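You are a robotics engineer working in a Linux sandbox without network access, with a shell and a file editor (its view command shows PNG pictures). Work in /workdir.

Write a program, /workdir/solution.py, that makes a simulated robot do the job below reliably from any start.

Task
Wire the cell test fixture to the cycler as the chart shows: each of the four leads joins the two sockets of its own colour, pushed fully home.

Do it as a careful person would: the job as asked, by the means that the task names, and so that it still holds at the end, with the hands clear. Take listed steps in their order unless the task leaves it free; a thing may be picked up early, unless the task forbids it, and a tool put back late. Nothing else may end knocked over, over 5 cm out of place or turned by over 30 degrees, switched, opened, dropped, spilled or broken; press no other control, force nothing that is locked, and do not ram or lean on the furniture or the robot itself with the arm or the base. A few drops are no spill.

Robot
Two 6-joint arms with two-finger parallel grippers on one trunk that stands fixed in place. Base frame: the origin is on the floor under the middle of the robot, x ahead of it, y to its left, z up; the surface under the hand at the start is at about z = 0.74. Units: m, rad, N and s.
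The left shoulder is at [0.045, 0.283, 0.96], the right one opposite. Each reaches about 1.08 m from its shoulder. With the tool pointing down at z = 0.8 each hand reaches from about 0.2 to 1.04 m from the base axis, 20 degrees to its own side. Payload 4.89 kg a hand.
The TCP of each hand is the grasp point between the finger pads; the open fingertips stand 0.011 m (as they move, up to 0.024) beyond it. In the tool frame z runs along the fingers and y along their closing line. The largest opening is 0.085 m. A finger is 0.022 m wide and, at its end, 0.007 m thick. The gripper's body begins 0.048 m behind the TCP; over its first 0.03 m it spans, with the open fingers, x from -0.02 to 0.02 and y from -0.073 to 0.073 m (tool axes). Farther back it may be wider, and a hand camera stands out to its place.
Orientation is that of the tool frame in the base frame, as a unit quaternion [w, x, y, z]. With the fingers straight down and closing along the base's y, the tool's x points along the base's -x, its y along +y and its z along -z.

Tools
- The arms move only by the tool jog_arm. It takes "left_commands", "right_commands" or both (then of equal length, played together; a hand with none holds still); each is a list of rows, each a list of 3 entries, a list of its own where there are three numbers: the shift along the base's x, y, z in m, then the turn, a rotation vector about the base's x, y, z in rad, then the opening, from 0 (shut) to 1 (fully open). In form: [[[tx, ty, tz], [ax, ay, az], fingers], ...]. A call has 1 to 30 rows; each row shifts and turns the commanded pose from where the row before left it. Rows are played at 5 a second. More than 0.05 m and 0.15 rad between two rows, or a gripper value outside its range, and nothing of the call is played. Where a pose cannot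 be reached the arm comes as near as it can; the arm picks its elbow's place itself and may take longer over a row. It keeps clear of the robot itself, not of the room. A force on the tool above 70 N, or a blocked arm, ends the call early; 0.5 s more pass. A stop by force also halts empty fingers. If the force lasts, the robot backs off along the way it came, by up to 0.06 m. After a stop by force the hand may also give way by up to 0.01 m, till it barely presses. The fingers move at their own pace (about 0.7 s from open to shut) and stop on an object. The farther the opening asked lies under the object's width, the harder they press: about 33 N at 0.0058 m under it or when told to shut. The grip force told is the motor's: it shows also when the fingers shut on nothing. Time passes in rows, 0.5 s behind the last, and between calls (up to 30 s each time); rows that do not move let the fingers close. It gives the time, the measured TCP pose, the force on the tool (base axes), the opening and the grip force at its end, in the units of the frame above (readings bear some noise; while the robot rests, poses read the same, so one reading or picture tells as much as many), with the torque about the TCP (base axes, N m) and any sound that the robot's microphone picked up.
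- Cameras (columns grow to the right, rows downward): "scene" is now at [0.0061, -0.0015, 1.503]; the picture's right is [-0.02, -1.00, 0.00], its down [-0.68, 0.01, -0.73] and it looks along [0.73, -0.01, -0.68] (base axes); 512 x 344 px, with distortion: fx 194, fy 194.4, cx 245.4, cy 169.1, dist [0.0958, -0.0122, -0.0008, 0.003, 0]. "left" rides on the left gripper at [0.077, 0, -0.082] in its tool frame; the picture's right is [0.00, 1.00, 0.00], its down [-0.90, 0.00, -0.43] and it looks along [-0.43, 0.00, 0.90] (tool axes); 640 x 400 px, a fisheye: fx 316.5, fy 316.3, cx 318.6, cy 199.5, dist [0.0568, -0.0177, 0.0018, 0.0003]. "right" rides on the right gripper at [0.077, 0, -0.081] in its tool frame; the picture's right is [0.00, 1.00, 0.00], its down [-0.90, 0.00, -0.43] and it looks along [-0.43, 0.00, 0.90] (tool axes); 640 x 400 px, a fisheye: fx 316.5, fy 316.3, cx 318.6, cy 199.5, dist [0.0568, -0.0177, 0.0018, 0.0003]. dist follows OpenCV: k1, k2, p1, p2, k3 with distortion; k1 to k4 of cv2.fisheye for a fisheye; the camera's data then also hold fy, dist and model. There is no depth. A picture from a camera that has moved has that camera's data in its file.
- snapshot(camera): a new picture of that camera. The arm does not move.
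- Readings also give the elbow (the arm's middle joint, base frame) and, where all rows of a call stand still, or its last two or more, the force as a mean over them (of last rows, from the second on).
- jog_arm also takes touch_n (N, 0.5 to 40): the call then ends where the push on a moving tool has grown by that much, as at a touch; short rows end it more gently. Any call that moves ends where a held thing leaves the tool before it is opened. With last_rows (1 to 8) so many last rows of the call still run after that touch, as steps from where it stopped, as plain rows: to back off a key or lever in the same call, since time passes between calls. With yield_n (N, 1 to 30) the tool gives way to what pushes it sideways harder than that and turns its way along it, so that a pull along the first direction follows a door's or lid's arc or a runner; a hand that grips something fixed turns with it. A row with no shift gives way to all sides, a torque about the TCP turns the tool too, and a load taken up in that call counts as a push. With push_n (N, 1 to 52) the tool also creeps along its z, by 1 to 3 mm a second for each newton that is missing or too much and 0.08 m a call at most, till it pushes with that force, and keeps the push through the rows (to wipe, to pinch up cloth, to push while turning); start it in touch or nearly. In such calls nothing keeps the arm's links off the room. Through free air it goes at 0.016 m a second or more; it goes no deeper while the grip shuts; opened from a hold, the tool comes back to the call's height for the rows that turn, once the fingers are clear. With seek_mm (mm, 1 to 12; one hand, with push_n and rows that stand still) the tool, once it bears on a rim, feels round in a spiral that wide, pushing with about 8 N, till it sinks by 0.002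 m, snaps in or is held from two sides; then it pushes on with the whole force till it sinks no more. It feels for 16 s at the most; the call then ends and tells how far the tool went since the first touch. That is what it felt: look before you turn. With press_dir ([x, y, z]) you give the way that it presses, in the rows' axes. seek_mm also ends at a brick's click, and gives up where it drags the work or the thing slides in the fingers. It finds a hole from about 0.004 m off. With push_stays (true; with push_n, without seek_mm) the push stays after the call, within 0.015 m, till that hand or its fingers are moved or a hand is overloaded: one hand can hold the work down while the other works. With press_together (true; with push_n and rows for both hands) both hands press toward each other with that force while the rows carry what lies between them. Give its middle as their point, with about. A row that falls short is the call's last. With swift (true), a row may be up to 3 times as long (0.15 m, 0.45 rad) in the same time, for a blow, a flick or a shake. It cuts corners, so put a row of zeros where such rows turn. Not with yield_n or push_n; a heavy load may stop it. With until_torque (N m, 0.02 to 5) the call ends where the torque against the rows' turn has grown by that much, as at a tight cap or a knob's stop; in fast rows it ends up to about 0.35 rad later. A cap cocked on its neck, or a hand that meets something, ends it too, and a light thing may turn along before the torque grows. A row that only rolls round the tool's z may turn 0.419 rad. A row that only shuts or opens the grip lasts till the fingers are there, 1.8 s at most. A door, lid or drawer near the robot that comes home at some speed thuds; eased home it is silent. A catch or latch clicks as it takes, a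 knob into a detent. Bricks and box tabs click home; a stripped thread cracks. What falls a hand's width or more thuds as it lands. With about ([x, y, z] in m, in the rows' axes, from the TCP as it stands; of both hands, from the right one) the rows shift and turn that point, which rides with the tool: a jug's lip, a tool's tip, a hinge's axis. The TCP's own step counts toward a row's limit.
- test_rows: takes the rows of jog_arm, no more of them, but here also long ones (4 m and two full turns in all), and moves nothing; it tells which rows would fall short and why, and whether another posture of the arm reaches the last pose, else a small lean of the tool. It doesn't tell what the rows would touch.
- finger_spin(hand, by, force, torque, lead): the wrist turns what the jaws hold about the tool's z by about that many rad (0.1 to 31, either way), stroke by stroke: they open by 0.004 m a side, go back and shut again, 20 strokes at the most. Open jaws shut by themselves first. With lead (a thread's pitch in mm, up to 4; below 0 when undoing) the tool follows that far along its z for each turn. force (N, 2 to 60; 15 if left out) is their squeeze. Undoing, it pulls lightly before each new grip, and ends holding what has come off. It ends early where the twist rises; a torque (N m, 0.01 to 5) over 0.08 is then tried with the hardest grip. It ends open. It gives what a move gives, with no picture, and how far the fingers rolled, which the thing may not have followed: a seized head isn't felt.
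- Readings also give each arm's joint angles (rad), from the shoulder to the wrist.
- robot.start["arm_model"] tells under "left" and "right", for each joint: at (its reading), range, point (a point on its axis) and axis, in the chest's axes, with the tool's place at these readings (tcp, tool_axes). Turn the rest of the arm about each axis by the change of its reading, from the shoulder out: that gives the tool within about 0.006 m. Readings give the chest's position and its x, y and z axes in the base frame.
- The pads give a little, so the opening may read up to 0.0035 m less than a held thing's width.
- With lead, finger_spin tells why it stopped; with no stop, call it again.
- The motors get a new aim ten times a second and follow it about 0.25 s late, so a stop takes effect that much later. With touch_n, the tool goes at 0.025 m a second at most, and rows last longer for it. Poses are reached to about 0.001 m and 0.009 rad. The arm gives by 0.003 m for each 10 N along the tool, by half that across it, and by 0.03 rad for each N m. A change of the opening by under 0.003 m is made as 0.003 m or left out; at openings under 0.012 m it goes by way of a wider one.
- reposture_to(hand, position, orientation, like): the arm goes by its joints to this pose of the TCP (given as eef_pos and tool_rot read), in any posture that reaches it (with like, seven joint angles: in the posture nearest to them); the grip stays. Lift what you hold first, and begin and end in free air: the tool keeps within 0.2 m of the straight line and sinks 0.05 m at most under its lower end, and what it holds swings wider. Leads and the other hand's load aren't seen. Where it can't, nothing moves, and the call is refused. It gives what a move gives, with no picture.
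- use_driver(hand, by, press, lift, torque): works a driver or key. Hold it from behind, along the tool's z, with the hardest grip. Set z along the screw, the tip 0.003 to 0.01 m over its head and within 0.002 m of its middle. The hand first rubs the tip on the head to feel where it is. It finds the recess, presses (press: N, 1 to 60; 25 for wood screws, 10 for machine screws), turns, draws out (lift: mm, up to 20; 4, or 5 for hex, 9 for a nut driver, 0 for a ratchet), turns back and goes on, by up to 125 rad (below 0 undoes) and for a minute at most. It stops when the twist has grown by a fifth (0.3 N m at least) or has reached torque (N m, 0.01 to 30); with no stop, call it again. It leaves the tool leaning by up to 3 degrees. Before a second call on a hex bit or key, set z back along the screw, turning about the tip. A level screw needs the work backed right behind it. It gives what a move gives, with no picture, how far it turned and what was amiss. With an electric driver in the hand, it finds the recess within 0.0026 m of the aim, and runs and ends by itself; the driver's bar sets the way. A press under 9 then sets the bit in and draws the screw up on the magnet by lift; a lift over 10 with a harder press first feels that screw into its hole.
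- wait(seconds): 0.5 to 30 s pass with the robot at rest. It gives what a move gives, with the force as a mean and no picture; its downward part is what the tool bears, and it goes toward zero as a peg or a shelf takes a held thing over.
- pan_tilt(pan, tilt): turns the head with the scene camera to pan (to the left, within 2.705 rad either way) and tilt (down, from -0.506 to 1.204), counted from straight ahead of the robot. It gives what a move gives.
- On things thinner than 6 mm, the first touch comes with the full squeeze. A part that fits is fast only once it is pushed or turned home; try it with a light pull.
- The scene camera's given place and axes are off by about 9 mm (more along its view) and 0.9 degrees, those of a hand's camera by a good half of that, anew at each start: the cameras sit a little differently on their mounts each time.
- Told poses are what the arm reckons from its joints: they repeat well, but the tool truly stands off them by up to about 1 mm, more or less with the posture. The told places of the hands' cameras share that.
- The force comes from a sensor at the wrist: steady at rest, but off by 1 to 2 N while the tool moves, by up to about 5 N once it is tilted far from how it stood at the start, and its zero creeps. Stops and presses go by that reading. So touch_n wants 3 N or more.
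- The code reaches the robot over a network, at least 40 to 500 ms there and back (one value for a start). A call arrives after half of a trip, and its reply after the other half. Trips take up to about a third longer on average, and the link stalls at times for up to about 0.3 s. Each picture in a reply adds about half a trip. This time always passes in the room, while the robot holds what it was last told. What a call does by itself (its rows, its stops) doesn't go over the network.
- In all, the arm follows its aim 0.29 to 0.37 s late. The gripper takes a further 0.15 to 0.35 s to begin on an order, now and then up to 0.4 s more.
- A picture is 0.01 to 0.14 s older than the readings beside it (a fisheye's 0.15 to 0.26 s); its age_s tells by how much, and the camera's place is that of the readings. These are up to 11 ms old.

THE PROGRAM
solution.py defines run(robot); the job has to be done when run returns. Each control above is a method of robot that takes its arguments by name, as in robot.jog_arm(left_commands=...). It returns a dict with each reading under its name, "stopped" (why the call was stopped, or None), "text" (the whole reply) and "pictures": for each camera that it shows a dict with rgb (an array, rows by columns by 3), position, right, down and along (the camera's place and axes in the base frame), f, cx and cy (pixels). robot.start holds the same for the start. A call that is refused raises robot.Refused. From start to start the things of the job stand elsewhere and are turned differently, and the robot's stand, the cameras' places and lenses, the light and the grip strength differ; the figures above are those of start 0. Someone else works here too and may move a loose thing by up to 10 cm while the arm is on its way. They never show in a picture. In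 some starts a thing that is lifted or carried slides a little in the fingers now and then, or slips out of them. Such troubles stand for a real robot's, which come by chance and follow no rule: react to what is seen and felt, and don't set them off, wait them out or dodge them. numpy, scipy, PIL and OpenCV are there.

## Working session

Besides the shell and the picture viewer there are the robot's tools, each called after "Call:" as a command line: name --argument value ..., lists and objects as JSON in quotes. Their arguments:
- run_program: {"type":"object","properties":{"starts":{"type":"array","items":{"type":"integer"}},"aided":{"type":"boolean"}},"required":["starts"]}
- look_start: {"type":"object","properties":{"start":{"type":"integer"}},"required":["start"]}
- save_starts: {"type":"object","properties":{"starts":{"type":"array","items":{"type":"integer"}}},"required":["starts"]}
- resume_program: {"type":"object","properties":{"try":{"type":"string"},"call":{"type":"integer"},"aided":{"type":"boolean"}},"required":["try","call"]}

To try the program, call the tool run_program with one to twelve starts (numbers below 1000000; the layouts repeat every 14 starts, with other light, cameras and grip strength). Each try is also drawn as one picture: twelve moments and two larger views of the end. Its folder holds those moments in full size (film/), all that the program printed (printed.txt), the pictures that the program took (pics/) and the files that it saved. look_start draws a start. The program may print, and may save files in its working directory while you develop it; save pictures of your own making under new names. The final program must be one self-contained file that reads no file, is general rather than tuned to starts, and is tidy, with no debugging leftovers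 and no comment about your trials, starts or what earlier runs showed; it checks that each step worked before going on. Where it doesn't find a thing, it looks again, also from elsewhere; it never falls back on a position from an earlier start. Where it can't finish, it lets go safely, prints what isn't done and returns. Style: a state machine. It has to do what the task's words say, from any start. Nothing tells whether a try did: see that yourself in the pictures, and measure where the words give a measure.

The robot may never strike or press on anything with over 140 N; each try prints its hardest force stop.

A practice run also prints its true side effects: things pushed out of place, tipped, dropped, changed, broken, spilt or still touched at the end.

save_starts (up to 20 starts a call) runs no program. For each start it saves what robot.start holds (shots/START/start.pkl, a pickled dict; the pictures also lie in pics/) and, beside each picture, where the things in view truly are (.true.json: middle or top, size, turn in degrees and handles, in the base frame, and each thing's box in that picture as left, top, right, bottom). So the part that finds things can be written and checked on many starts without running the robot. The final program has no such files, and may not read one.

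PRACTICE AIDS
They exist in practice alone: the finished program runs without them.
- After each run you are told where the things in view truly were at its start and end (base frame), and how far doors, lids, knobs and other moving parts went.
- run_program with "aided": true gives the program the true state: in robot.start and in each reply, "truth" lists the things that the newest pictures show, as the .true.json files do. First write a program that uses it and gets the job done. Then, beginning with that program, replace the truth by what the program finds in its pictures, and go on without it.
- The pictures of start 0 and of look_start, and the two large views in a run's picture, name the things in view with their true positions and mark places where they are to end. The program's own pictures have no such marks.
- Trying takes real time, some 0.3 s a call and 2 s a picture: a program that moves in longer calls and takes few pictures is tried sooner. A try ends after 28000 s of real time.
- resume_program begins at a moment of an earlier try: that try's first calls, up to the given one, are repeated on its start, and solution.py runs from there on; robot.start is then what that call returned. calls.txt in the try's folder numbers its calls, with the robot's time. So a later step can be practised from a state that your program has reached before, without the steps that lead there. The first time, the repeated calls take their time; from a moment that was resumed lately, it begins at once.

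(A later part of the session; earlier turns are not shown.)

```bash
cd /workdir; cp dev/sol.py dev/sol_v011.py; grep -v "inspect\|touch_n': 9" runs/011_start9/printed.txt | cut -c1-190 | head -130
```

```text
  [survey #26] [(array([895. , 204.8, 785.8]), np.float64(0.32)), (array([ 894.9, -103.4,  785.9]), np.float64(0.28))]
  [choose #30] red left->left at [834.   64.7] yaw -112 sc 1.12 | along -8 twist 0 tilt 6 lean 0 cost 0.3 clut 0 land 0 retreat 0
  [approach #32] red left->left at [835.5  61.2] yaw -112 sc 1.14 | along -8 twist 0 tilt 6 lean 0 cost 0.3 clut 0 land 0 retreat 0
    #34 52s l {'touch_n': 4} [0.8392, 0.0703, 0.7648] [0.1, 0.8, 0.8] 0.0283 row 9 (left hand): touch
  [take #36] grip [-7.5 -0.  20.4] tilt 6.0 gap 13.2
  [carry #37] 
  [aim #38] grip [-7.4 -0.4 20.6] tilt 6.3 gap 13.2 hole [0. 0. 0.]
    #41 71s l {'touch_n': 10} [0.8614, 0.2301, 0.8053] [-5.2, 0.3, -0.3] 0.0132 
  [enter #41] depth 5.6
    #42 73s l {'push_n': 22, 'press_dir': '', 'about': ''} [0.8684, 0.2299, 0.8053] [-16.4, 1.0, 2.0] [-0.08, 0.19, -0.01] tilt 5.8 0.0128 
    #43 75s l {'push_n': 30, 'press_dir': '', 'about': ''} [0.8736, 0.2301, 0.8055] [-27.7, 1.3, 3.8] [-0.02, 0.23, -0.01] tilt 5.4 0.0128 
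    #44 76s l {'push_n': 30, 'press_dir': '', 'about': ''} [0.8738, 0.2301, 0.8054] [-31.5, 3.7, 4.4] [-0.02, 0.34, -0.01] tilt 5.2 0.0128 
  [push #46] depth 21.6
  [check #47] red left out -0.3
  [choose #50] red left->right at [877.   45.7] yaw -107 sc 1.08 | along 4 twist 20 tilt 11 lean 0 cost 5.5 clut 0 land 0 retreat 0
  [approach #52] red left->right at [876.5  44.2] yaw -105 sc 1.14 | along -8 twist 20 tilt 6 lean 0 cost 1.1 clut 0 land 0 retreat 0
    #54 96s l {'touch_n': 4} [0.8783, 0.0538, 0.7648] [0.6, 0.6, 2.8] 0.0283 
  [take #56] grip [-7.5  0.  20.1] tilt 6.0 gap 13.2
  [relay #57] 
    #58 109s l {'touch_n': 4} [0.8051, 0.0398, 0.7655] [0.2, 0.4, 0.3] 0.0128 row 7 (left hand): touch
  [set_down #59] 
  [choose #63] red right->right at [802.5  36.2] yaw -88 sc 1.09 | along -8 twist 0 tilt 11 lean 0 cost 0.0 clut 0 land 0 retreat 0
  [approach #65] red right->right at [802.5  36.7] yaw -88 sc 1.12 | along -8 twist 0 tilt 11 lean 0 cost 0.0 clut 0 land 0 retreat 0
    #67 131s r {'touch_n': 4} [0.8019, 0.048, 0.7652] [0.2, 0.1, 0.6] 0.0283 row 9 (right hand): touch
  [take #69] grip [-7.5 -0.  21.6] tilt 11.0 gap 13.2
  [carry #70] 
  [aim #71] grip [-8.4  1.7 20.9] tilt 11.2 gap 13.2 hole [-0.   0.2  0.8]
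    #73 146s r {'touch_n': 10} [0.8593, -0.0303, 0.8055] [-2.9, -0.8, 0.1] 0.0128 
  [enter #73] depth 6.5
    #74 148s r {'push_n': 22, 'press_dir': '', 'about': ''} [0.8674, -0.0301, 0.8057] [-14.5, -3.6, 1.3] [0.05, 0.13, -0.1] tilt 10.8 0.0128 
    #75 149s r {'push_n': 30, 'press_dir': '', 'about': ''} [0.8717, -0.0301, 0.8059] [-28.3, -5.4, 3.1] [-0.15, 0.16, -0.14] tilt 10.4 0.0132 
    #76 151s r {'push_n': 30, 'press_dir': '', 'about': ''} [0.8718, -0.0301, 0.8059] [-31.0, -4.1, 3.5] [-0.07, 0.24, -0.11] tilt 10.2 0.0132 
  [push #78] depth 22.1
  [check #79] red right out -2.1
  [choose #82] black right->right at [799.5 -45.8] yaw 112 sc 1.05 | along -8 twist -10 tilt 18 lean 0 cost 0.8 clut 0 land 0 retreat 0
  [approach #84] black right->right at [800.5 -44.8] yaw 113 sc 1.04 | along -8 twist -10 tilt 18 lean 0 cost 0.8 clut 0 land 0 retreat 0
    #86 170s r {'touch_n': 4} [0.8051, -0.0588, 0.7655] [-0.9, -0.5, 3.7] 0.0283 
  [take #88] grip [-7.5  0.  23.3] tilt 18.0 gap 13.2
  [carry #89] 
  [aim #90] grip [-8.4  1.5 22.6] tilt 18.5 gap 13.2 hole [0.  0.  0.4]
    #93 187s r {'touch_n': 10} [0.8578, -0.1801, 0.8054] [-4.0, -3.2, -0.6] 0.0128 
  [enter #93] depth 7.1
    #94 189s r {'push_n': 22, 'press_dir': '', 'about': ''} [0.8652, -0.1808, 0.8053] [-12.9, -4.6, 1.5] [-0.01, 0.05, -0.15] tilt 18.2 0.0128 
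    #95 190s r {'push_n': 30, 'press_dir': '', 'about': ''} [0.8694, -0.1806, 0.8057] [-27.2, -4.8, 3.2] [0.06, 0.17, -0.18] tilt 17.6 0.0132 
    #96 192s r {'push_n': 30, 'press_dir': '', 'about': ''} [0.8695, -0.1804, 0.8056] [-27.8, -5.1, 3.2] [0.05, 0.18, -0.21] tilt 17.5 0.0132 
  [push #98] depth 21.5
  [check #99] black right out -0.8
  [choose #102] black right->left at [840.  -28.3] yaw 110 sc 0.75 | along -19 twist -20 tilt 18 lean -16 cost 10.6 clut 1 land 0 retreat 0
  [approach #104] black right->left at [841.5 -28.8] yaw 110 sc 0.97 | along -19 twist -20 tilt 11 lean -16 cost 7.2 clut 0 land 0 retreat 0
    #106 210s r {'touch_n': 4} [0.8401, -0.0507, 0.7692] [-0.2, -1.1, 0.2] 0.0283 row 10 (right hand): touch
  [take #108] grip [-18.9  -0.3  29.3] tilt 11.0 gap 14.1
black plug: the carry ended early
  [relay #109] 
    #111 220s r {'touch_n': 4} [0.8105, -0.0519, 0.7816] [-0.2, -0.8, -1.1] 0.0132 row 10 (right hand): touch
  [set_down #112] 
  [choose #116] black left->left at [814.5 -30.8] yaw 93 sc 1.03 | along -8 twist -20 tilt 11 lean 0 cost 0.9 clut 0 land 0 retreat 0
  [approach #118] black left->left at [816.5 -33.3] yaw 93 sc 1.08 | along -8 twist -20 tilt 11 lean 0 cost 0.9 clut 0 land 0 retreat 0
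    #120 242s l {'touch_n': 4} [0.8155, -0.0451, 0.7656] [-0.8, 0.4, 3.6] 0.0275 
  [take #122] grip [-7.5  0.  21.5] tilt 11.0 gap 13.2
  [carry #123] 
  [aim #124] grip [-7.5  0.  21.5] tilt 11.0 gap 12.8 hole [ 0.  -0.2 -0.2]
    #126 263s l {'touch_n': 10} [0.8609, 0.1797, 0.8058] [-3.0, 3.1, 1.2] 0.0128 
  [enter #126] depth 6.8
    #127 264s l {'push_n': 22, 'press_dir': '', 'about': ''} [0.8688, 0.1799, 0.8057] [-11.3, 3.7, 3.0] [0.02, 0.04, 0.11] tilt 10.7 0.0128 
    #128 266s l {'push_n': 30, 'press_dir': '', 'about': ''} [0.871, 0.1796, 0.8055] [-27.5, 5.1, 4.8] [0.05, 0.27, 0.07] tilt 9.8 0.0128 
    #129 268s l {'push_n': 30, 'press_dir': '', 'about': ''} [0.8714, 0.1796, 0.8052] [-31.0, 5.4, 5.5] [0.05, 0.31, 0.06] tilt 9.6 0.0128 
  [push #131] depth 21.2
  [check #132] black left out -0.5
  [choose #135] blue left->left at [684.  178.2] yaw -57 sc 1.13 | along -8 twist 0 tilt 11 lean 0 cost 0.0 clut 0 land 0 retreat 0
  [approach #137] blue left->left at [684.5 177.2] yaw -57 sc 1.13 | along -8 twist 0 tilt 11 lean 0 cost 0.0 clut 0 land 0 retreat 0
    #139 286s l {'touch_n': 4} [0.6784, 0.1868, 0.7655] [0.6, 0.7, 0.9] 0.0283 row 10 (left hand): touch
  [take #141] grip [-7.5  0.  21.8] tilt 11.0 gap 12.8
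  [carry #142] 
  [aim #143] grip [-7.2 -0.3 22. ] tilt 11.0 gap 13.2 hole [-0.   0.2 -0.4]
    #146 305s l {'touch_n': 10} [0.8604, 0.13, 0.8058] [-6.4, 1.4, 0.7] 0.0128 
  [enter #146] depth 5.8
    #147 306s l {'push_n': 22, 'press_dir': '', 'about': ''} [0.867, 0.1294, 0.8061] [-17.2, 1.8, 4.2] [0.01, 0.16, 0.04] tilt 10.4 0.0128 
    #148 308s l {'push_n': 30, 'press_dir': '', 'about': ''} [0.8721, 0.1295, 0.8062] [-27.1, 3.2, 6.4] [0.02, 0.25, 0.0] tilt 10.1 0.0128 
    #149 310s l {'push_n': 30, 'press_dir': '', 'about': ''} [0.8724, 0.1295, 0.8059] [-29.4, 3.4, 5.9] [0.04, 0.4, 0.01] tilt 9.9 0.0128 
  [push #151] depth 21.7
  [check #152] blue left out 0.7
  [choose #156] blue right->right at [720.  202.7] yaw -53 sc 1.12 | along -8 twist 10 tilt 11 lean 0 cost 3.4 clut 1 land 20 retreat 0
  [approach #158] blue right->right at [722.  203.2] yaw -55 sc 1.14 | along -8 twist 20 tilt 11 lean 0 cost 3.9 clut 1 land 30 retreat 0
    #160 333s r {'touch_n': 4} [0.7313, 0.1871, 0.7649] [0.1, 0.3, 1.3] 0.0279 row 9 (right hand): touch
    #161 335s r {'touch_n': 6} [0.7138, 0.2116, 0.7699] [0.2, -0.3, 0.1] 0.0279 
  [take #162] grip [-6.8 -0.  25.5] tilt 11.0 gap 13.2
  [carry #163] 
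  [aim #164] grip [-7.6  1.6 24.9] tilt 11.2 gap 12.8 hole [-0.   0.2  0.2]
    #167 361s r {'touch_n': 10} [0.8598, -0.1303, 0.8096] [-5.5, -1.4, 0.2] 0.0128 
  [enter #167] depth 6.3
    #168 363s r {'push_n': 22, 'press_dir': '', 'about': ''} [0.8671, -0.1301, 0.8095] [-17.1, -2.7, 4.3] [-0.06, 0.19, -0.1] tilt 10.8 0.0128 
    #169 364s r {'push_n': 30, 'press_dir': '', 'about': ''} [0.8715, -0.13, 0.8097] [-28.6, -5.0, 5.3] [-0.03, 0.31, -0.12] tilt 10.4 0.0128 
    #170 366s r {'push_n': 30, 'press_dir': '', 'about': ''} [0.8713, -0.1299, 0.8095] [-30.8, -4.9, 5.7] [-0.07, 0.57, -0.08] tilt 10.9 0.0128 
  [push #172] depth 22.8
  [check #173] blue right out -1.5
  [choose #176] yellow right->right at [699.  -50.8] yaw 87 sc 0.75 | along -8 twist 0 tilt 6 lean 0 cost 3.3 clut 1 land -20 retreat 35
  [approach #178] yellow right->right at [699.5 -49.3] yaw 90 sc 0.80 | along -8 twist 0 tilt 11 lean 0 cost 3.0 clut 1 land -40 retreat 35
    #180 384s r {'touch_n': 4} [0.6992, -0.101, 0.7664] [0.1, -0.5, 2.0] 0.0283 row 9 (right hand): touch
    #181 387s r {'touch_n': 6} [0.6994, -0.061, 0.7699] [-0.1, -1.2, 0.4] 0.0283 
  [take #183] grip [-6.8  0.  25.5] tilt 11.0 gap 12.8
  [carry #184] 
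  [aim #185] grip [-5.9  1.4 26.1] tilt 10.5 gap 13.2 hole [0.  0.  0.2]
    #187 405s r {'touch_n': 10} [0.8622, -0.0805, 0.8098] [-2.0, -1.6, -3.6] 0.0132 
  [enter #187] depth 7.3
    #188 406s r {'push_n': 22, 'press_dir': '', 'about': ''} [0.871, -0.0799, 0.8098] [-13.3, -2.8, -0.2] [-0.03, 0.28, -0.07] tilt 9.9 0.0128 
    #189 408s r {'push_n': 30, 'press_dir': '', 'about': ''} [0.8751, -0.0796, 0.8103] [-30.5, -6.1, 1.2] [-0.13, 0.42, -0.09] tilt 9.4 0.0128 
    #190 410s r {'push_n': 30, 'press_dir': '', 'about': ''} [0.8748, -0.0795, 0.8099] [-31.3, -6.2, 1.8] [-0.15, 0.52, -0.09] tilt 10.3 0.0128 
  [push #192] depth 20.4
  [check #193] yellow right out -2.0
  [choose #197] yellow left->left at [696.   -6.3] yaw 73 sc 0.89 | along -8 twist 0 tilt 11 lean 0 cost 3.0 clut 1 land 40 retreat 35
  [approach #199] yellow left->left at [698.   -7.3] yaw 75 sc 0.86 | along -8 twist 0 tilt 11 lean 0 cost 3.0 clut 1 land 40 retreat 35
    #201 431s l {'touch_n': 4} [0.7054, 0.0199, 0.7653] [0.2, 0.2, 1.1] 0.0275 row 9 (left hand): touch
    #202 434s l {'touch_n': 6} [0.6943, -0.0185, 0.7706] [0.4, 0.9, 0.2] 0.0275 
  [take #204] grip [-6.6  0.  26.1] tilt 11.0 gap 13.2
  [carry #205] 
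  [aim #206] grip [-4.9 -0.5 27.2] tilt 10.3 gap 13.2 hole [0.  0.  0.2]
    #209 462s l {'touch_n': 10} [0.8627, 0.2797, 0.8111] [-0.4, -0.5, -3.2] 0.0128 
  [enter #209] depth 7.1
    #210 464s l {'push_n': 22, 'press_dir': '', 'about': ''} [0.8743, 0.2798, 0.8108] [-8.9, 0.3, -1.2] [-0.12, 0.23, -0.05] tilt 10.2 0.0128 
    #211 465s l {'push_n': 30, 'press_dir': '', 'about': ''} [0.8755, 0.2799, 0.8109] [-30.3, 1.0, 2.0] [-0.06, 0.43, -0.08] tilt 9.5 0.0128 
    #212 467s l {'push_n': 30, 'press_dir': '', 'about': ''} [0.8751, 0.2799, 0.8104] [-30.2, 0.6, 2.9] [-0.04, 0.56, -0.08] tilt 10.6 0.0128 
  [push #214] depth 21.0
  [check #215] yellow left out -0.9
  [choose #215] yellow left->left at [698.   -7.3] yaw 75 sc 0.86 | along -8 twist 0 tilt 11 lean 0 cost 3.0 clut 1 land 40 retreat 35
  [check #217] blue left out 0.1
  [choose #217] yellow left->left at [698.   -7.3] yaw 75 sc 0.86 | along -8 twist 0 tilt 11 lean 0 cost 3.0 clut 1 land 40 retreat 35
  [check #219] black left out -0.4
  [choose #219] yellow left->left at [698.   -7.3] yaw 75 sc 0.86 | along -8 twist 0 tilt 11 lean 0 cost 3.0 clut 1 land 40 retreat 35
  [check #221] red left out 0.1
  [choose #221] yellow left->left at [698.   -7.3] yaw 75 sc 0.86 | along -8 twist 0 tilt 11 lean 0 cost 3.0 clut 1 land 40 retreat 35
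```

View /workdir/runs/011_start9/film.png

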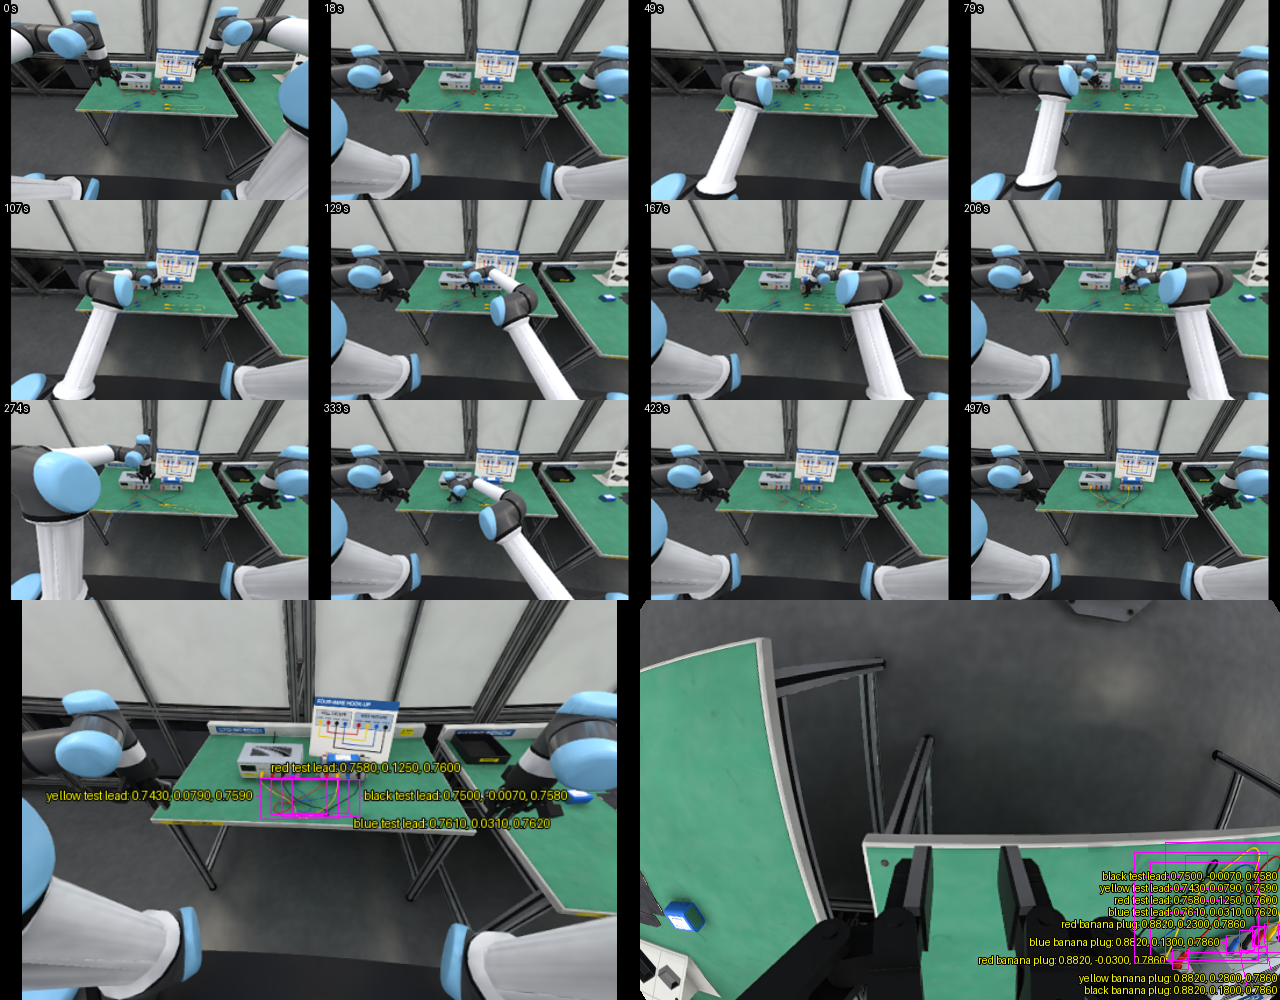

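```bash
cd /workdir; ls; ls dev; wc -l dev/p*.py; nproc
```

```text
dev
pics
runs
shots
solution.py
start0
view
base.py
build.sh
cam.py
crop.py
exp.sh
lg.py
mont.py
p1_vision.py
p2_calib.py
p3_held.py
p4_motion.py
p5_job.py
p9_dev.py
sol.py
sol_v011.py
t1.py
t10.py
t11.py
t12.py
t13.py
t2.py
t3.py
t4.py
t5.py
t6.py
t7.py
t8.py
t9.py
vis.py
  192 dev/p1_vision.py
  203 dev/p2_calib.py
  202 dev/p3_held.py
  214 dev/p4_motion.py
  370 dev/p5_job.py
   34 dev/p9_dev.py
 1215 total
2
```

```bash
cd /workdir; cat dev/build.sh; cat dev/p5_job.py
```

```text
#!/bin/bash
cd /workdir; cat dev/p[1-5]_*.py > dev/sol.py
if [ "$1" = final ]; then cp dev/sol.py solution.py; else cat dev/sol.py dev/p9_dev.py > solution.py; fi
python3 -c "import ast;ast.parse(open('solution.py').read())"


# ---------------------------------------------------------------- the job

PIN_LENGTH = PIN_TIP - BODY_FRONT
STANDOFF = 0.025
PUSH_FORCES = (22, 30, 30, 30, 30, 30, 34, 38)
FREE_MOMENT = 0.2
MAX_PICKS, MAX_AIMS, MAX_RESEATS = 40, 6, 6


class Job:
    """The state machine: each state is a method that returns the next one, or None at the end."""

    def __init__(self, robot):
        self.arms = {hand: Arm(robot, hand) for hand in HANDS}
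        self.arm = self.arms["right"]
        self.bench = self.overview = None
        self.colour = self.target = None
        self.grasp = self.grip = self.hole = self.unloaded = self.out = None
        self.picks = self.empty_looks = self.aims = 0
        self.failures = []
        self.reseats = collections.Counter()
        self.unchecked, self.not_home = set(), set()

    def run(self):
        state = self.survey
        while state:
            state = state()

    # -- helpers

    @property
    def panel(self):
        return self.bench.panels[self.target]

    def height(self, above):
        return (self.bench.z if self.bench else BENCH_Z) + above

    def travel(self, pose):
        return self.arm.travel(pose, self.height(0.135))

    def park(self, arm):
        if not arm.parked:
            arm.parked = arm.travel(Pose([0.47, 0.47 * SIDE[arm.hand], self.height(0.26)], attitude(0.0, 0.0)), self.height(0.135))

    def use(self, hand):
        """Gives the room over the bench to one arm."""
        for arm in self.arms.values():
            if arm.hand != hand:
                self.park(arm)
        self.arm = self.arms[hand]

    def fail(self, reason):
        """Notes a failed pick, so that the next choice prefers another plug or another way."""
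        print(f"{self.colour} plug: {reason}")
        self.failures.append(self.grasp.plug)

    def tries(self, plug):
        return sum(other.colour == plug.colour and np.linalg.norm(other.middle - plug.middle) < 0.02 for other in self.failures)

    def plan(self, arm, view, plug, plugs):
        return plan_grasp(self.bench, arm, view, plug, [other for other in plugs if other is not plug], self.tries(plug))

    def loose_plugs(self, view, centre, half):
        return [plug for colour in COLOURS if self.bench.open_sockets(colour) for plug in self.bench.find_plugs(view, colour, centre, half)]

    def holds_plug(self):
        return 0.011 < self.arm.gap < 0.0148

    def holds_plug_askew(self):
        """Whether the fingers hold a plug by its corners, or together with a cord."""
        return 0.0148 <= self.arm.gap < 0.0215

    def at_socket(self, grip, out):
        """The tool's pose that holds a plug so far out from home."""
        return grip.tool_pose(self.hole + (PIN_LENGTH - out) * self.panel.inward, self.panel.yaw)

    def depth_in(self):
        """How deep the pin's tip is in the socket, by the arm's reading."""
        return (self.grip.tip(self.arm.pose) - self.hole) @ self.panel.inward

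    def binding(self, pivot):
        """The moment with which the socket tries to turn the pin into line."""
        arm, inward = self.arm, self.panel.inward
        force, torque = self.unloaded
        moment = arm.torque - torque - np.cross(pivot - arm.pose.position, arm.force - force)
        return moment - (moment @ inward) * inward

    # -- states

    def survey(self):
        """Each hand finds its panel, and calibrates its camera on the sockets."""
        panels = {}
        for hand in HANDS:
            self.use(hand)
            for side, back in ((0.15, 0.0), (0.25, 0.08), (0.05, 0.08), (0.15, -0.06)):
                self.travel(looking_at(np.array([0.87 - back, SIDE[hand] * side, self.height(SOCKET_HEIGHT)]), 0.0, np.radians(28), 0.42))
                rows = [panel for _, panel in find_panels(self.arm.look())]
                if len(rows) < 2:
                    continue
                panel = max(rows, key=lambda row: SIDE[hand] * row.middle[1])
                views = []
                for yaw, tilt, distance in ((0, 30, 0.32), (-40, 25, 0.23), (0, 8, 0.23), (0, 33, 0.21), (40, 25, 0.23)):
                    self.arm.move(looking_at(panel.middle, panel.yaw + np.radians(yaw), np.radians(tilt), distance))
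                    views.append(self.arm.look())
                result = calibrate(views, panel)
                if result:
                    self.arm.mount, panels[hand] = result
                    break
            else:
                print(f"The sockets on the {hand} were not found.")
                return self.finish
        self.bench = Bench(panels)
        return self.choose

    def choose(self):
        """Looks over the bench and picks the next plug, its socket and the hand that takes it."""
        if len(self.bench.seated) == 2 * len(COLOURS) or self.picks >= MAX_PICKS or self.empty_looks >= 6:
            return self.inspect
        if self.empty_looks:
            self.use(HANDS[self.empty_looks % 2])
        middle = np.mean([panel.middle for panel in self.bench.panels.values()], axis=0)
        side = SIDE[self.arm.hand] * (0.05 + 0.09 * (self.empty_looks // 2))
        centre = np.array([middle[0] - 0.09, middle[1] + side, self.bench.z])
        self.travel(looking_at(centre, 0.0, np.radians(5), 0.38))
        self.arm.set_fingers(WIDE)
        view = self.overview = self.arm.look()
        plugs = self.loose_plugs(view, middle - [0.1, 0.0, 0.0], 0.48)
        options = []
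        for plug, arm in itertools.product(plugs, self.arms.values()):
            grasp = self.plan(arm, view, plug, plugs)
            if grasp is None:
                continue
            wanted = self.bench.open_sockets(plug.colour)
            target = arm.hand if arm.hand in wanted else wanted[0]
            relay = 4.0 if target != arm.hand and grasp.direct else 0.0
            order = 60.0 * self.bench.depth(plug.middle) - 3.0 * (len(wanted) == 1) - 3.0 * arm.spare_reach(grasp.pose)
            options.append((grasp.cost + relay + 5.0 * self.tries(plug) + order, arm.hand, target, grasp))
        if not options:
            self.empty_looks += 1
            return self.choose
        self.empty_looks = 0
        self.picks += 1
        _, hand, self.target, self.grasp = min(options, key=lambda option: option[0])
        self.colour = self.grasp.plug.colour
        self.use(hand)
        return self.approach

    def approach(self):
        """Hovers over the plug and corrects the grasp from close by, until plug and hand agree."""
        self.arm.opening = AJAR
        for attempt in range(4):
            hover = self.grasp.pose.shifted(HOVER * UP)
            if not (self.travel(hover) if attempt == 0 else self.arm.move(hover)):
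                self.fail("its place was not reached")
                return self.choose
            view, old = self.arm.look(), self.grasp.plug
            plugs = self.loose_plugs(view, old.middle, 0.07)
            same = [plug for plug in plugs if plug.colour == old.colour and np.linalg.norm(plug.middle - old.middle) < 0.02]
            if not same:
                self.fail("it is not where it was seen")
                return self.choose
            grasp = self.plan(self.arm, view, same[0], plugs)
            if grasp is None:
                self.fail("there is no room for the fingers")
                return self.choose
            swing = Rotation.from_matrix(grasp.pose.axes @ self.grasp.pose.axes.T).magnitude()
            self.grasp = grasp
            if swing < 0.4:
                break
        return self.take

    def take(self):
        """Lowers the fingers to the bench beside the plug and shuts them, above any cord that lies there."""
        arm, grasp = self.arm, self.grasp
        self.unchecked = set(self.bench.seated)
        arm.move(grasp.landing.shifted(HOVER * UP), grasp.landing.shifted(0.02 * UP), step=0.02)
        arm.move(grasp.landing.shifted(-0.0035 * UP), step=0.003, touch_n=4)
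        offset = arm.pose.position - grasp.landing.position
        if offset[2] > 0.005 or np.linalg.norm(offset[:2]) > 0.004:
            self.fail("the fingers met something above the bench")
            return self.choose
        raised = max(offset[2] + 0.0012, 0.0035 if grasp.cluttered else -np.inf)
        if grasp.landing is grasp.pose:
            arm.jog(arm.rows((raised - offset[2]) * UP))
        else:
            arm.move(grasp.landing.shifted(raised * UP), grasp.pose.shifted(raised * UP), step=0.005, touch_n=6)
        arm.set_fingers(SHUT)
        if self.holds_plug_askew() and raised < 0.003:
            arm.set_fingers(AJAR)
            arm.jog(arm.rows((0.004 - raised) * UP))
            arm.set_fingers(SHUT)
        if not (self.holds_plug() or self.holds_plug_askew()):
            self.fail(f"the fingers shut to {1000 * arm.gap:.1f} mm")
            arm.set_fingers(AJAR)
            return self.choose
        self.grip, self.aims = grasp.grip, 0
        self.grip.middle += arm.pose.axes.T @ ((grasp.pose.position[2] - arm.pose.position[2]) * UP)
        if grasp.retreat:
            arm.move(arm.pose.shifted(0.002 * UP - grasp.retreat * heading(grasp.plug.yaw)), touch_n=9)
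        return self.carry if grasp.direct and self.target == arm.hand and self.holds_plug() else self.relay

    def carry_to(self, pose):
        """Lifts the plug a little, keeps it off the panels and lowers it to a pose; stops if the lead pulls."""
        cruise = self.height(0.095)
        lifted = self.arm.pose.at_height(cruise)
        back = max(0.0, 0.075 - self.bench.depth(lifted.position))
        way = [lifted] + ([lifted.shifted(-back * self.panel.inward)] if back > 0.005 else [])
        return self.arm.move(*way, pose.at_height(cruise), pose, touch_n=9)

    def relay(self):
        """Lays the plug where the hand that serves its socket can grasp it well."""
        if self.arm.gap > 0.002:
            pose = plan_resting_place(self.bench, self.overview, self.grasp, self.arm, self.arms[self.target])
            if pose is None:
                self.fail("there is no free place for it")
            elif not self.carry_to(pose.shifted(0.016 * UP)):
                self.fail("the carry ended early")
        return self.set_down

    def set_down(self):
        """Lowers whatever the fingers hold to the bench, and lets go."""
        arm = self.arm
        if arm.gap > 0.002:
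            here = arm.pose
            if here.position[2] > self.height(0.05):
                here = here.shifted(-max(0.0, 0.085 - self.bench.depth(here.position)) * self.panel.inward)
                arm.move(here, touch_n=9)
            arm.move(here.at_height(self.height(0.02)), step=0.004, touch_n=4)
        arm.set_fingers(AJAR)
        return self.choose

    def carry(self):
        """Brings the plug before its socket."""
        self.hole = self.panel.socket(self.colour)
        if self.carry_to(self.at_socket(self.grip, PIN_LENGTH + STANDOFF)) and self.holds_plug():
            return self.aim
        self.fail("the carry ended early")
        return self.set_down

    def aim(self):
        """Measures the plug in the fingers and the hole in one picture, and lines them up."""
        arm, panel = self.arm, self.panel
        self.aims += 1
        view = arm.look()
        hidden = lookalikes(view, self.colour, panel, arm.pose, arm.gap)
        grip = fit_grip(view, self.colour, arm.pose, self.grip, hidden) if self.holds_plug() else None
        if grip is None or self.aims > MAX_AIMS:
            self.fail("it is not seen in the fingers" if grip is None else "it does not go in")
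            return self.relay
        hole = find_hole(view, panel, self.colour)
        self.grip, self.hole = grip, panel.socket(self.colour) if hole is None else hole
        home = self.at_socket(grip, 0.0)
        if self.bench.housing_gap(home.place(HAND_POINTS)).min() < 0.001 or not arm.reaches(home) \
                or abs(grip.tilt - GRIP_TILT) > np.radians(22) or grip.middle[2] > FINGER_TIP + 0.005:
            self.fail("it has slid too far in the fingers")
            return self.relay
        pose = self.at_socket(grip, PIN_LENGTH + STANDOFF)
        swing = Rotation.from_matrix(pose.axes @ arm.pose.axes.T).magnitude()
        if self.aims < MAX_AIMS and (swing > 0.08 or np.linalg.norm(pose.position - arm.pose.position) > 0.005):
            arm.move(pose, touch_n=9)
            return self.aim
        return self.enter

    def enter(self):
        """Feeds the pin into the hole with a light push, feeling round for it if it meets the rim."""
        arm, inward = self.arm, self.panel.inward
        near = self.at_socket(self.grip, PIN_LENGTH + 0.005)
        arm.move(near, step=0.008, touch_n=9)
        if np.linalg.norm(arm.pose.position - near.position) > 0.0005:
            arm.move(near, touch_n=9)
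        self.unloaded = arm.force, arm.torque
        arm.jog(arm.rows(0.013 * inward, step=0.0015), touch_n=10)
        if self.depth_in() < 0.005 and self.holds_plug():
            arm.jog(arm.rows() * 3, push_n=12, seek_mm=3 + self.aims, press_dir=inward.tolist())
        if self.depth_in() > 0.003 and self.holds_plug():
            return self.push
        print(f"{self.colour} plug: the pin missed the hole")
        return self.withdraw

    def push(self):
        """Pushes the plug home, turning it the way the socket asks wherever it binds."""
        arm, inward = self.arm, self.panel.inward
        rotation = Rotation.from_matrix(self.at_socket(self.grip, 0.0).axes @ arm.pose.axes.T).as_rotvec()
        for force in PUSH_FORCES:
            before = self.depth_in()
            pivot = self.hole + 0.5 * before * inward
            rows = arm.rows(rotation=rotation / 2) * 2 + arm.rows() * 3
            arm.jog(rows, push_n=force, press_dir=inward.tolist(), about=(pivot - arm.pose.position).tolist())
            moment, depth = self.binding(pivot), self.depth_in()
            rotation = np.radians(2) * np.clip(moment / 0.4, -1.0, 1.0) * (np.abs(moment) > FREE_MOMENT)
            settled = force > PUSH_FORCES[0] and depth - before < 0.0006 and not rotation.any()
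            if arm.gap < 0.011 or depth > PIN_LENGTH + 0.005 or (settled and depth > PIN_LENGTH - 0.0035):
                break
        if arm.gap > 0.011 and depth < PIN_LENGTH - 0.007:
            print(f"{self.colour} plug: it does not go deeper")
            return self.withdraw
        arm.set_fingers(AJAR)
        arm.move(arm.pose.shifted(0.02 * UP), self.above_socket(), step=0.02)
        return self.check

    def withdraw(self):
        """Draws the plug straight back, to aim anew."""
        self.bench.seated.discard((self.target, self.colour))
        self.arm.move(self.arm.pose.shifted(-(STANDOFF + self.depth_in()) * self.panel.inward), step=0.005)
        return self.aim

    def above_socket(self):
        return self.at_socket(USUAL_GRIP, 0.004).shifted(0.025 * UP)

    def check(self):
        """Looks at a released plug: it is home, stands out, or is not in its socket."""
        arm, socket = self.arm, (self.target, self.colour)
        view = arm.look()
        self.out = standing_out(view, self.panel, self.colour, lookalikes(view, self.colour, self.panel, arm.pose, arm.gap))
        self.unchecked.discard(socket)
        self.not_home.discard(socket)
        if self.out is None:
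            print(f"{self.colour} plug: it is not in its socket on the {self.target}")
            self.bench.seated.discard(socket)
            return self.choose
        self.bench.seated.add(socket)
        if self.out > (0.0022 if self.reseats[socket] else 0.0012):
            print(f"{self.colour} plug: it stands {1000 * self.out:.1f} mm out on the {self.target}")
            if self.reseats[socket] < MAX_RESEATS:
                return self.reseat
            self.not_home.add(socket)
        return self.choose

    def reseat(self):
        """Takes hold of a plug that stands out, to push it again or, every third time, to put it in afresh."""
        arm, socket = self.arm, (self.target, self.colour)
        self.reseats[socket] += 1
        self.unchecked = set(self.bench.seated)
        self.grip, self.aims = USUAL_GRIP, 0
        pose = self.at_socket(self.grip, self.out)
        if arm.move(pose.shifted(0.02 * UP), pose, step=0.005, touch_n=6):
            self.unloaded = arm.force, arm.torque
            arm.set_fingers(SHUT)
            if arm.gap > 0.011:
                return self.push if self.reseats[socket] % 3 else self.withdraw
            arm.set_fingers(AJAR)
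        arm.move(self.above_socket())
        return self.check

    def inspect(self):
        """Visits each plug that may have been disturbed since it was last checked."""
        waiting = self.unchecked & self.bench.seated
        if not waiting:
            return self.finish
        self.target, self.colour = min(waiting, key=lambda socket: (socket[0] != self.arm.hand, self.bench.panels[socket[0]].socket(socket[1])[1]))
        self.use(self.target)
        self.arm.opening, self.hole = AJAR, self.panel.socket(self.colour)
        self.travel(self.above_socket())
        return self.check

    def finish(self):
        """Lets go, clears the bench of both hands and reports."""
        for arm in (self.arm, *self.arms.values()):
            if arm.opening == SHUT:
                arm.set_fingers(AJAR)
            self.park(arm)
        home = self.bench.seated - self.not_home if self.bench else set()
        missing = [f"{colour} on the {hand}" for colour in COLOURS for hand in HANDS if (hand, colour) not in home]
        print("Not done: " + ", ".join(missing) + "." if missing else "All four leads are plugged in and pushed home.")


def run(robot):
    Job(robot).run()
```

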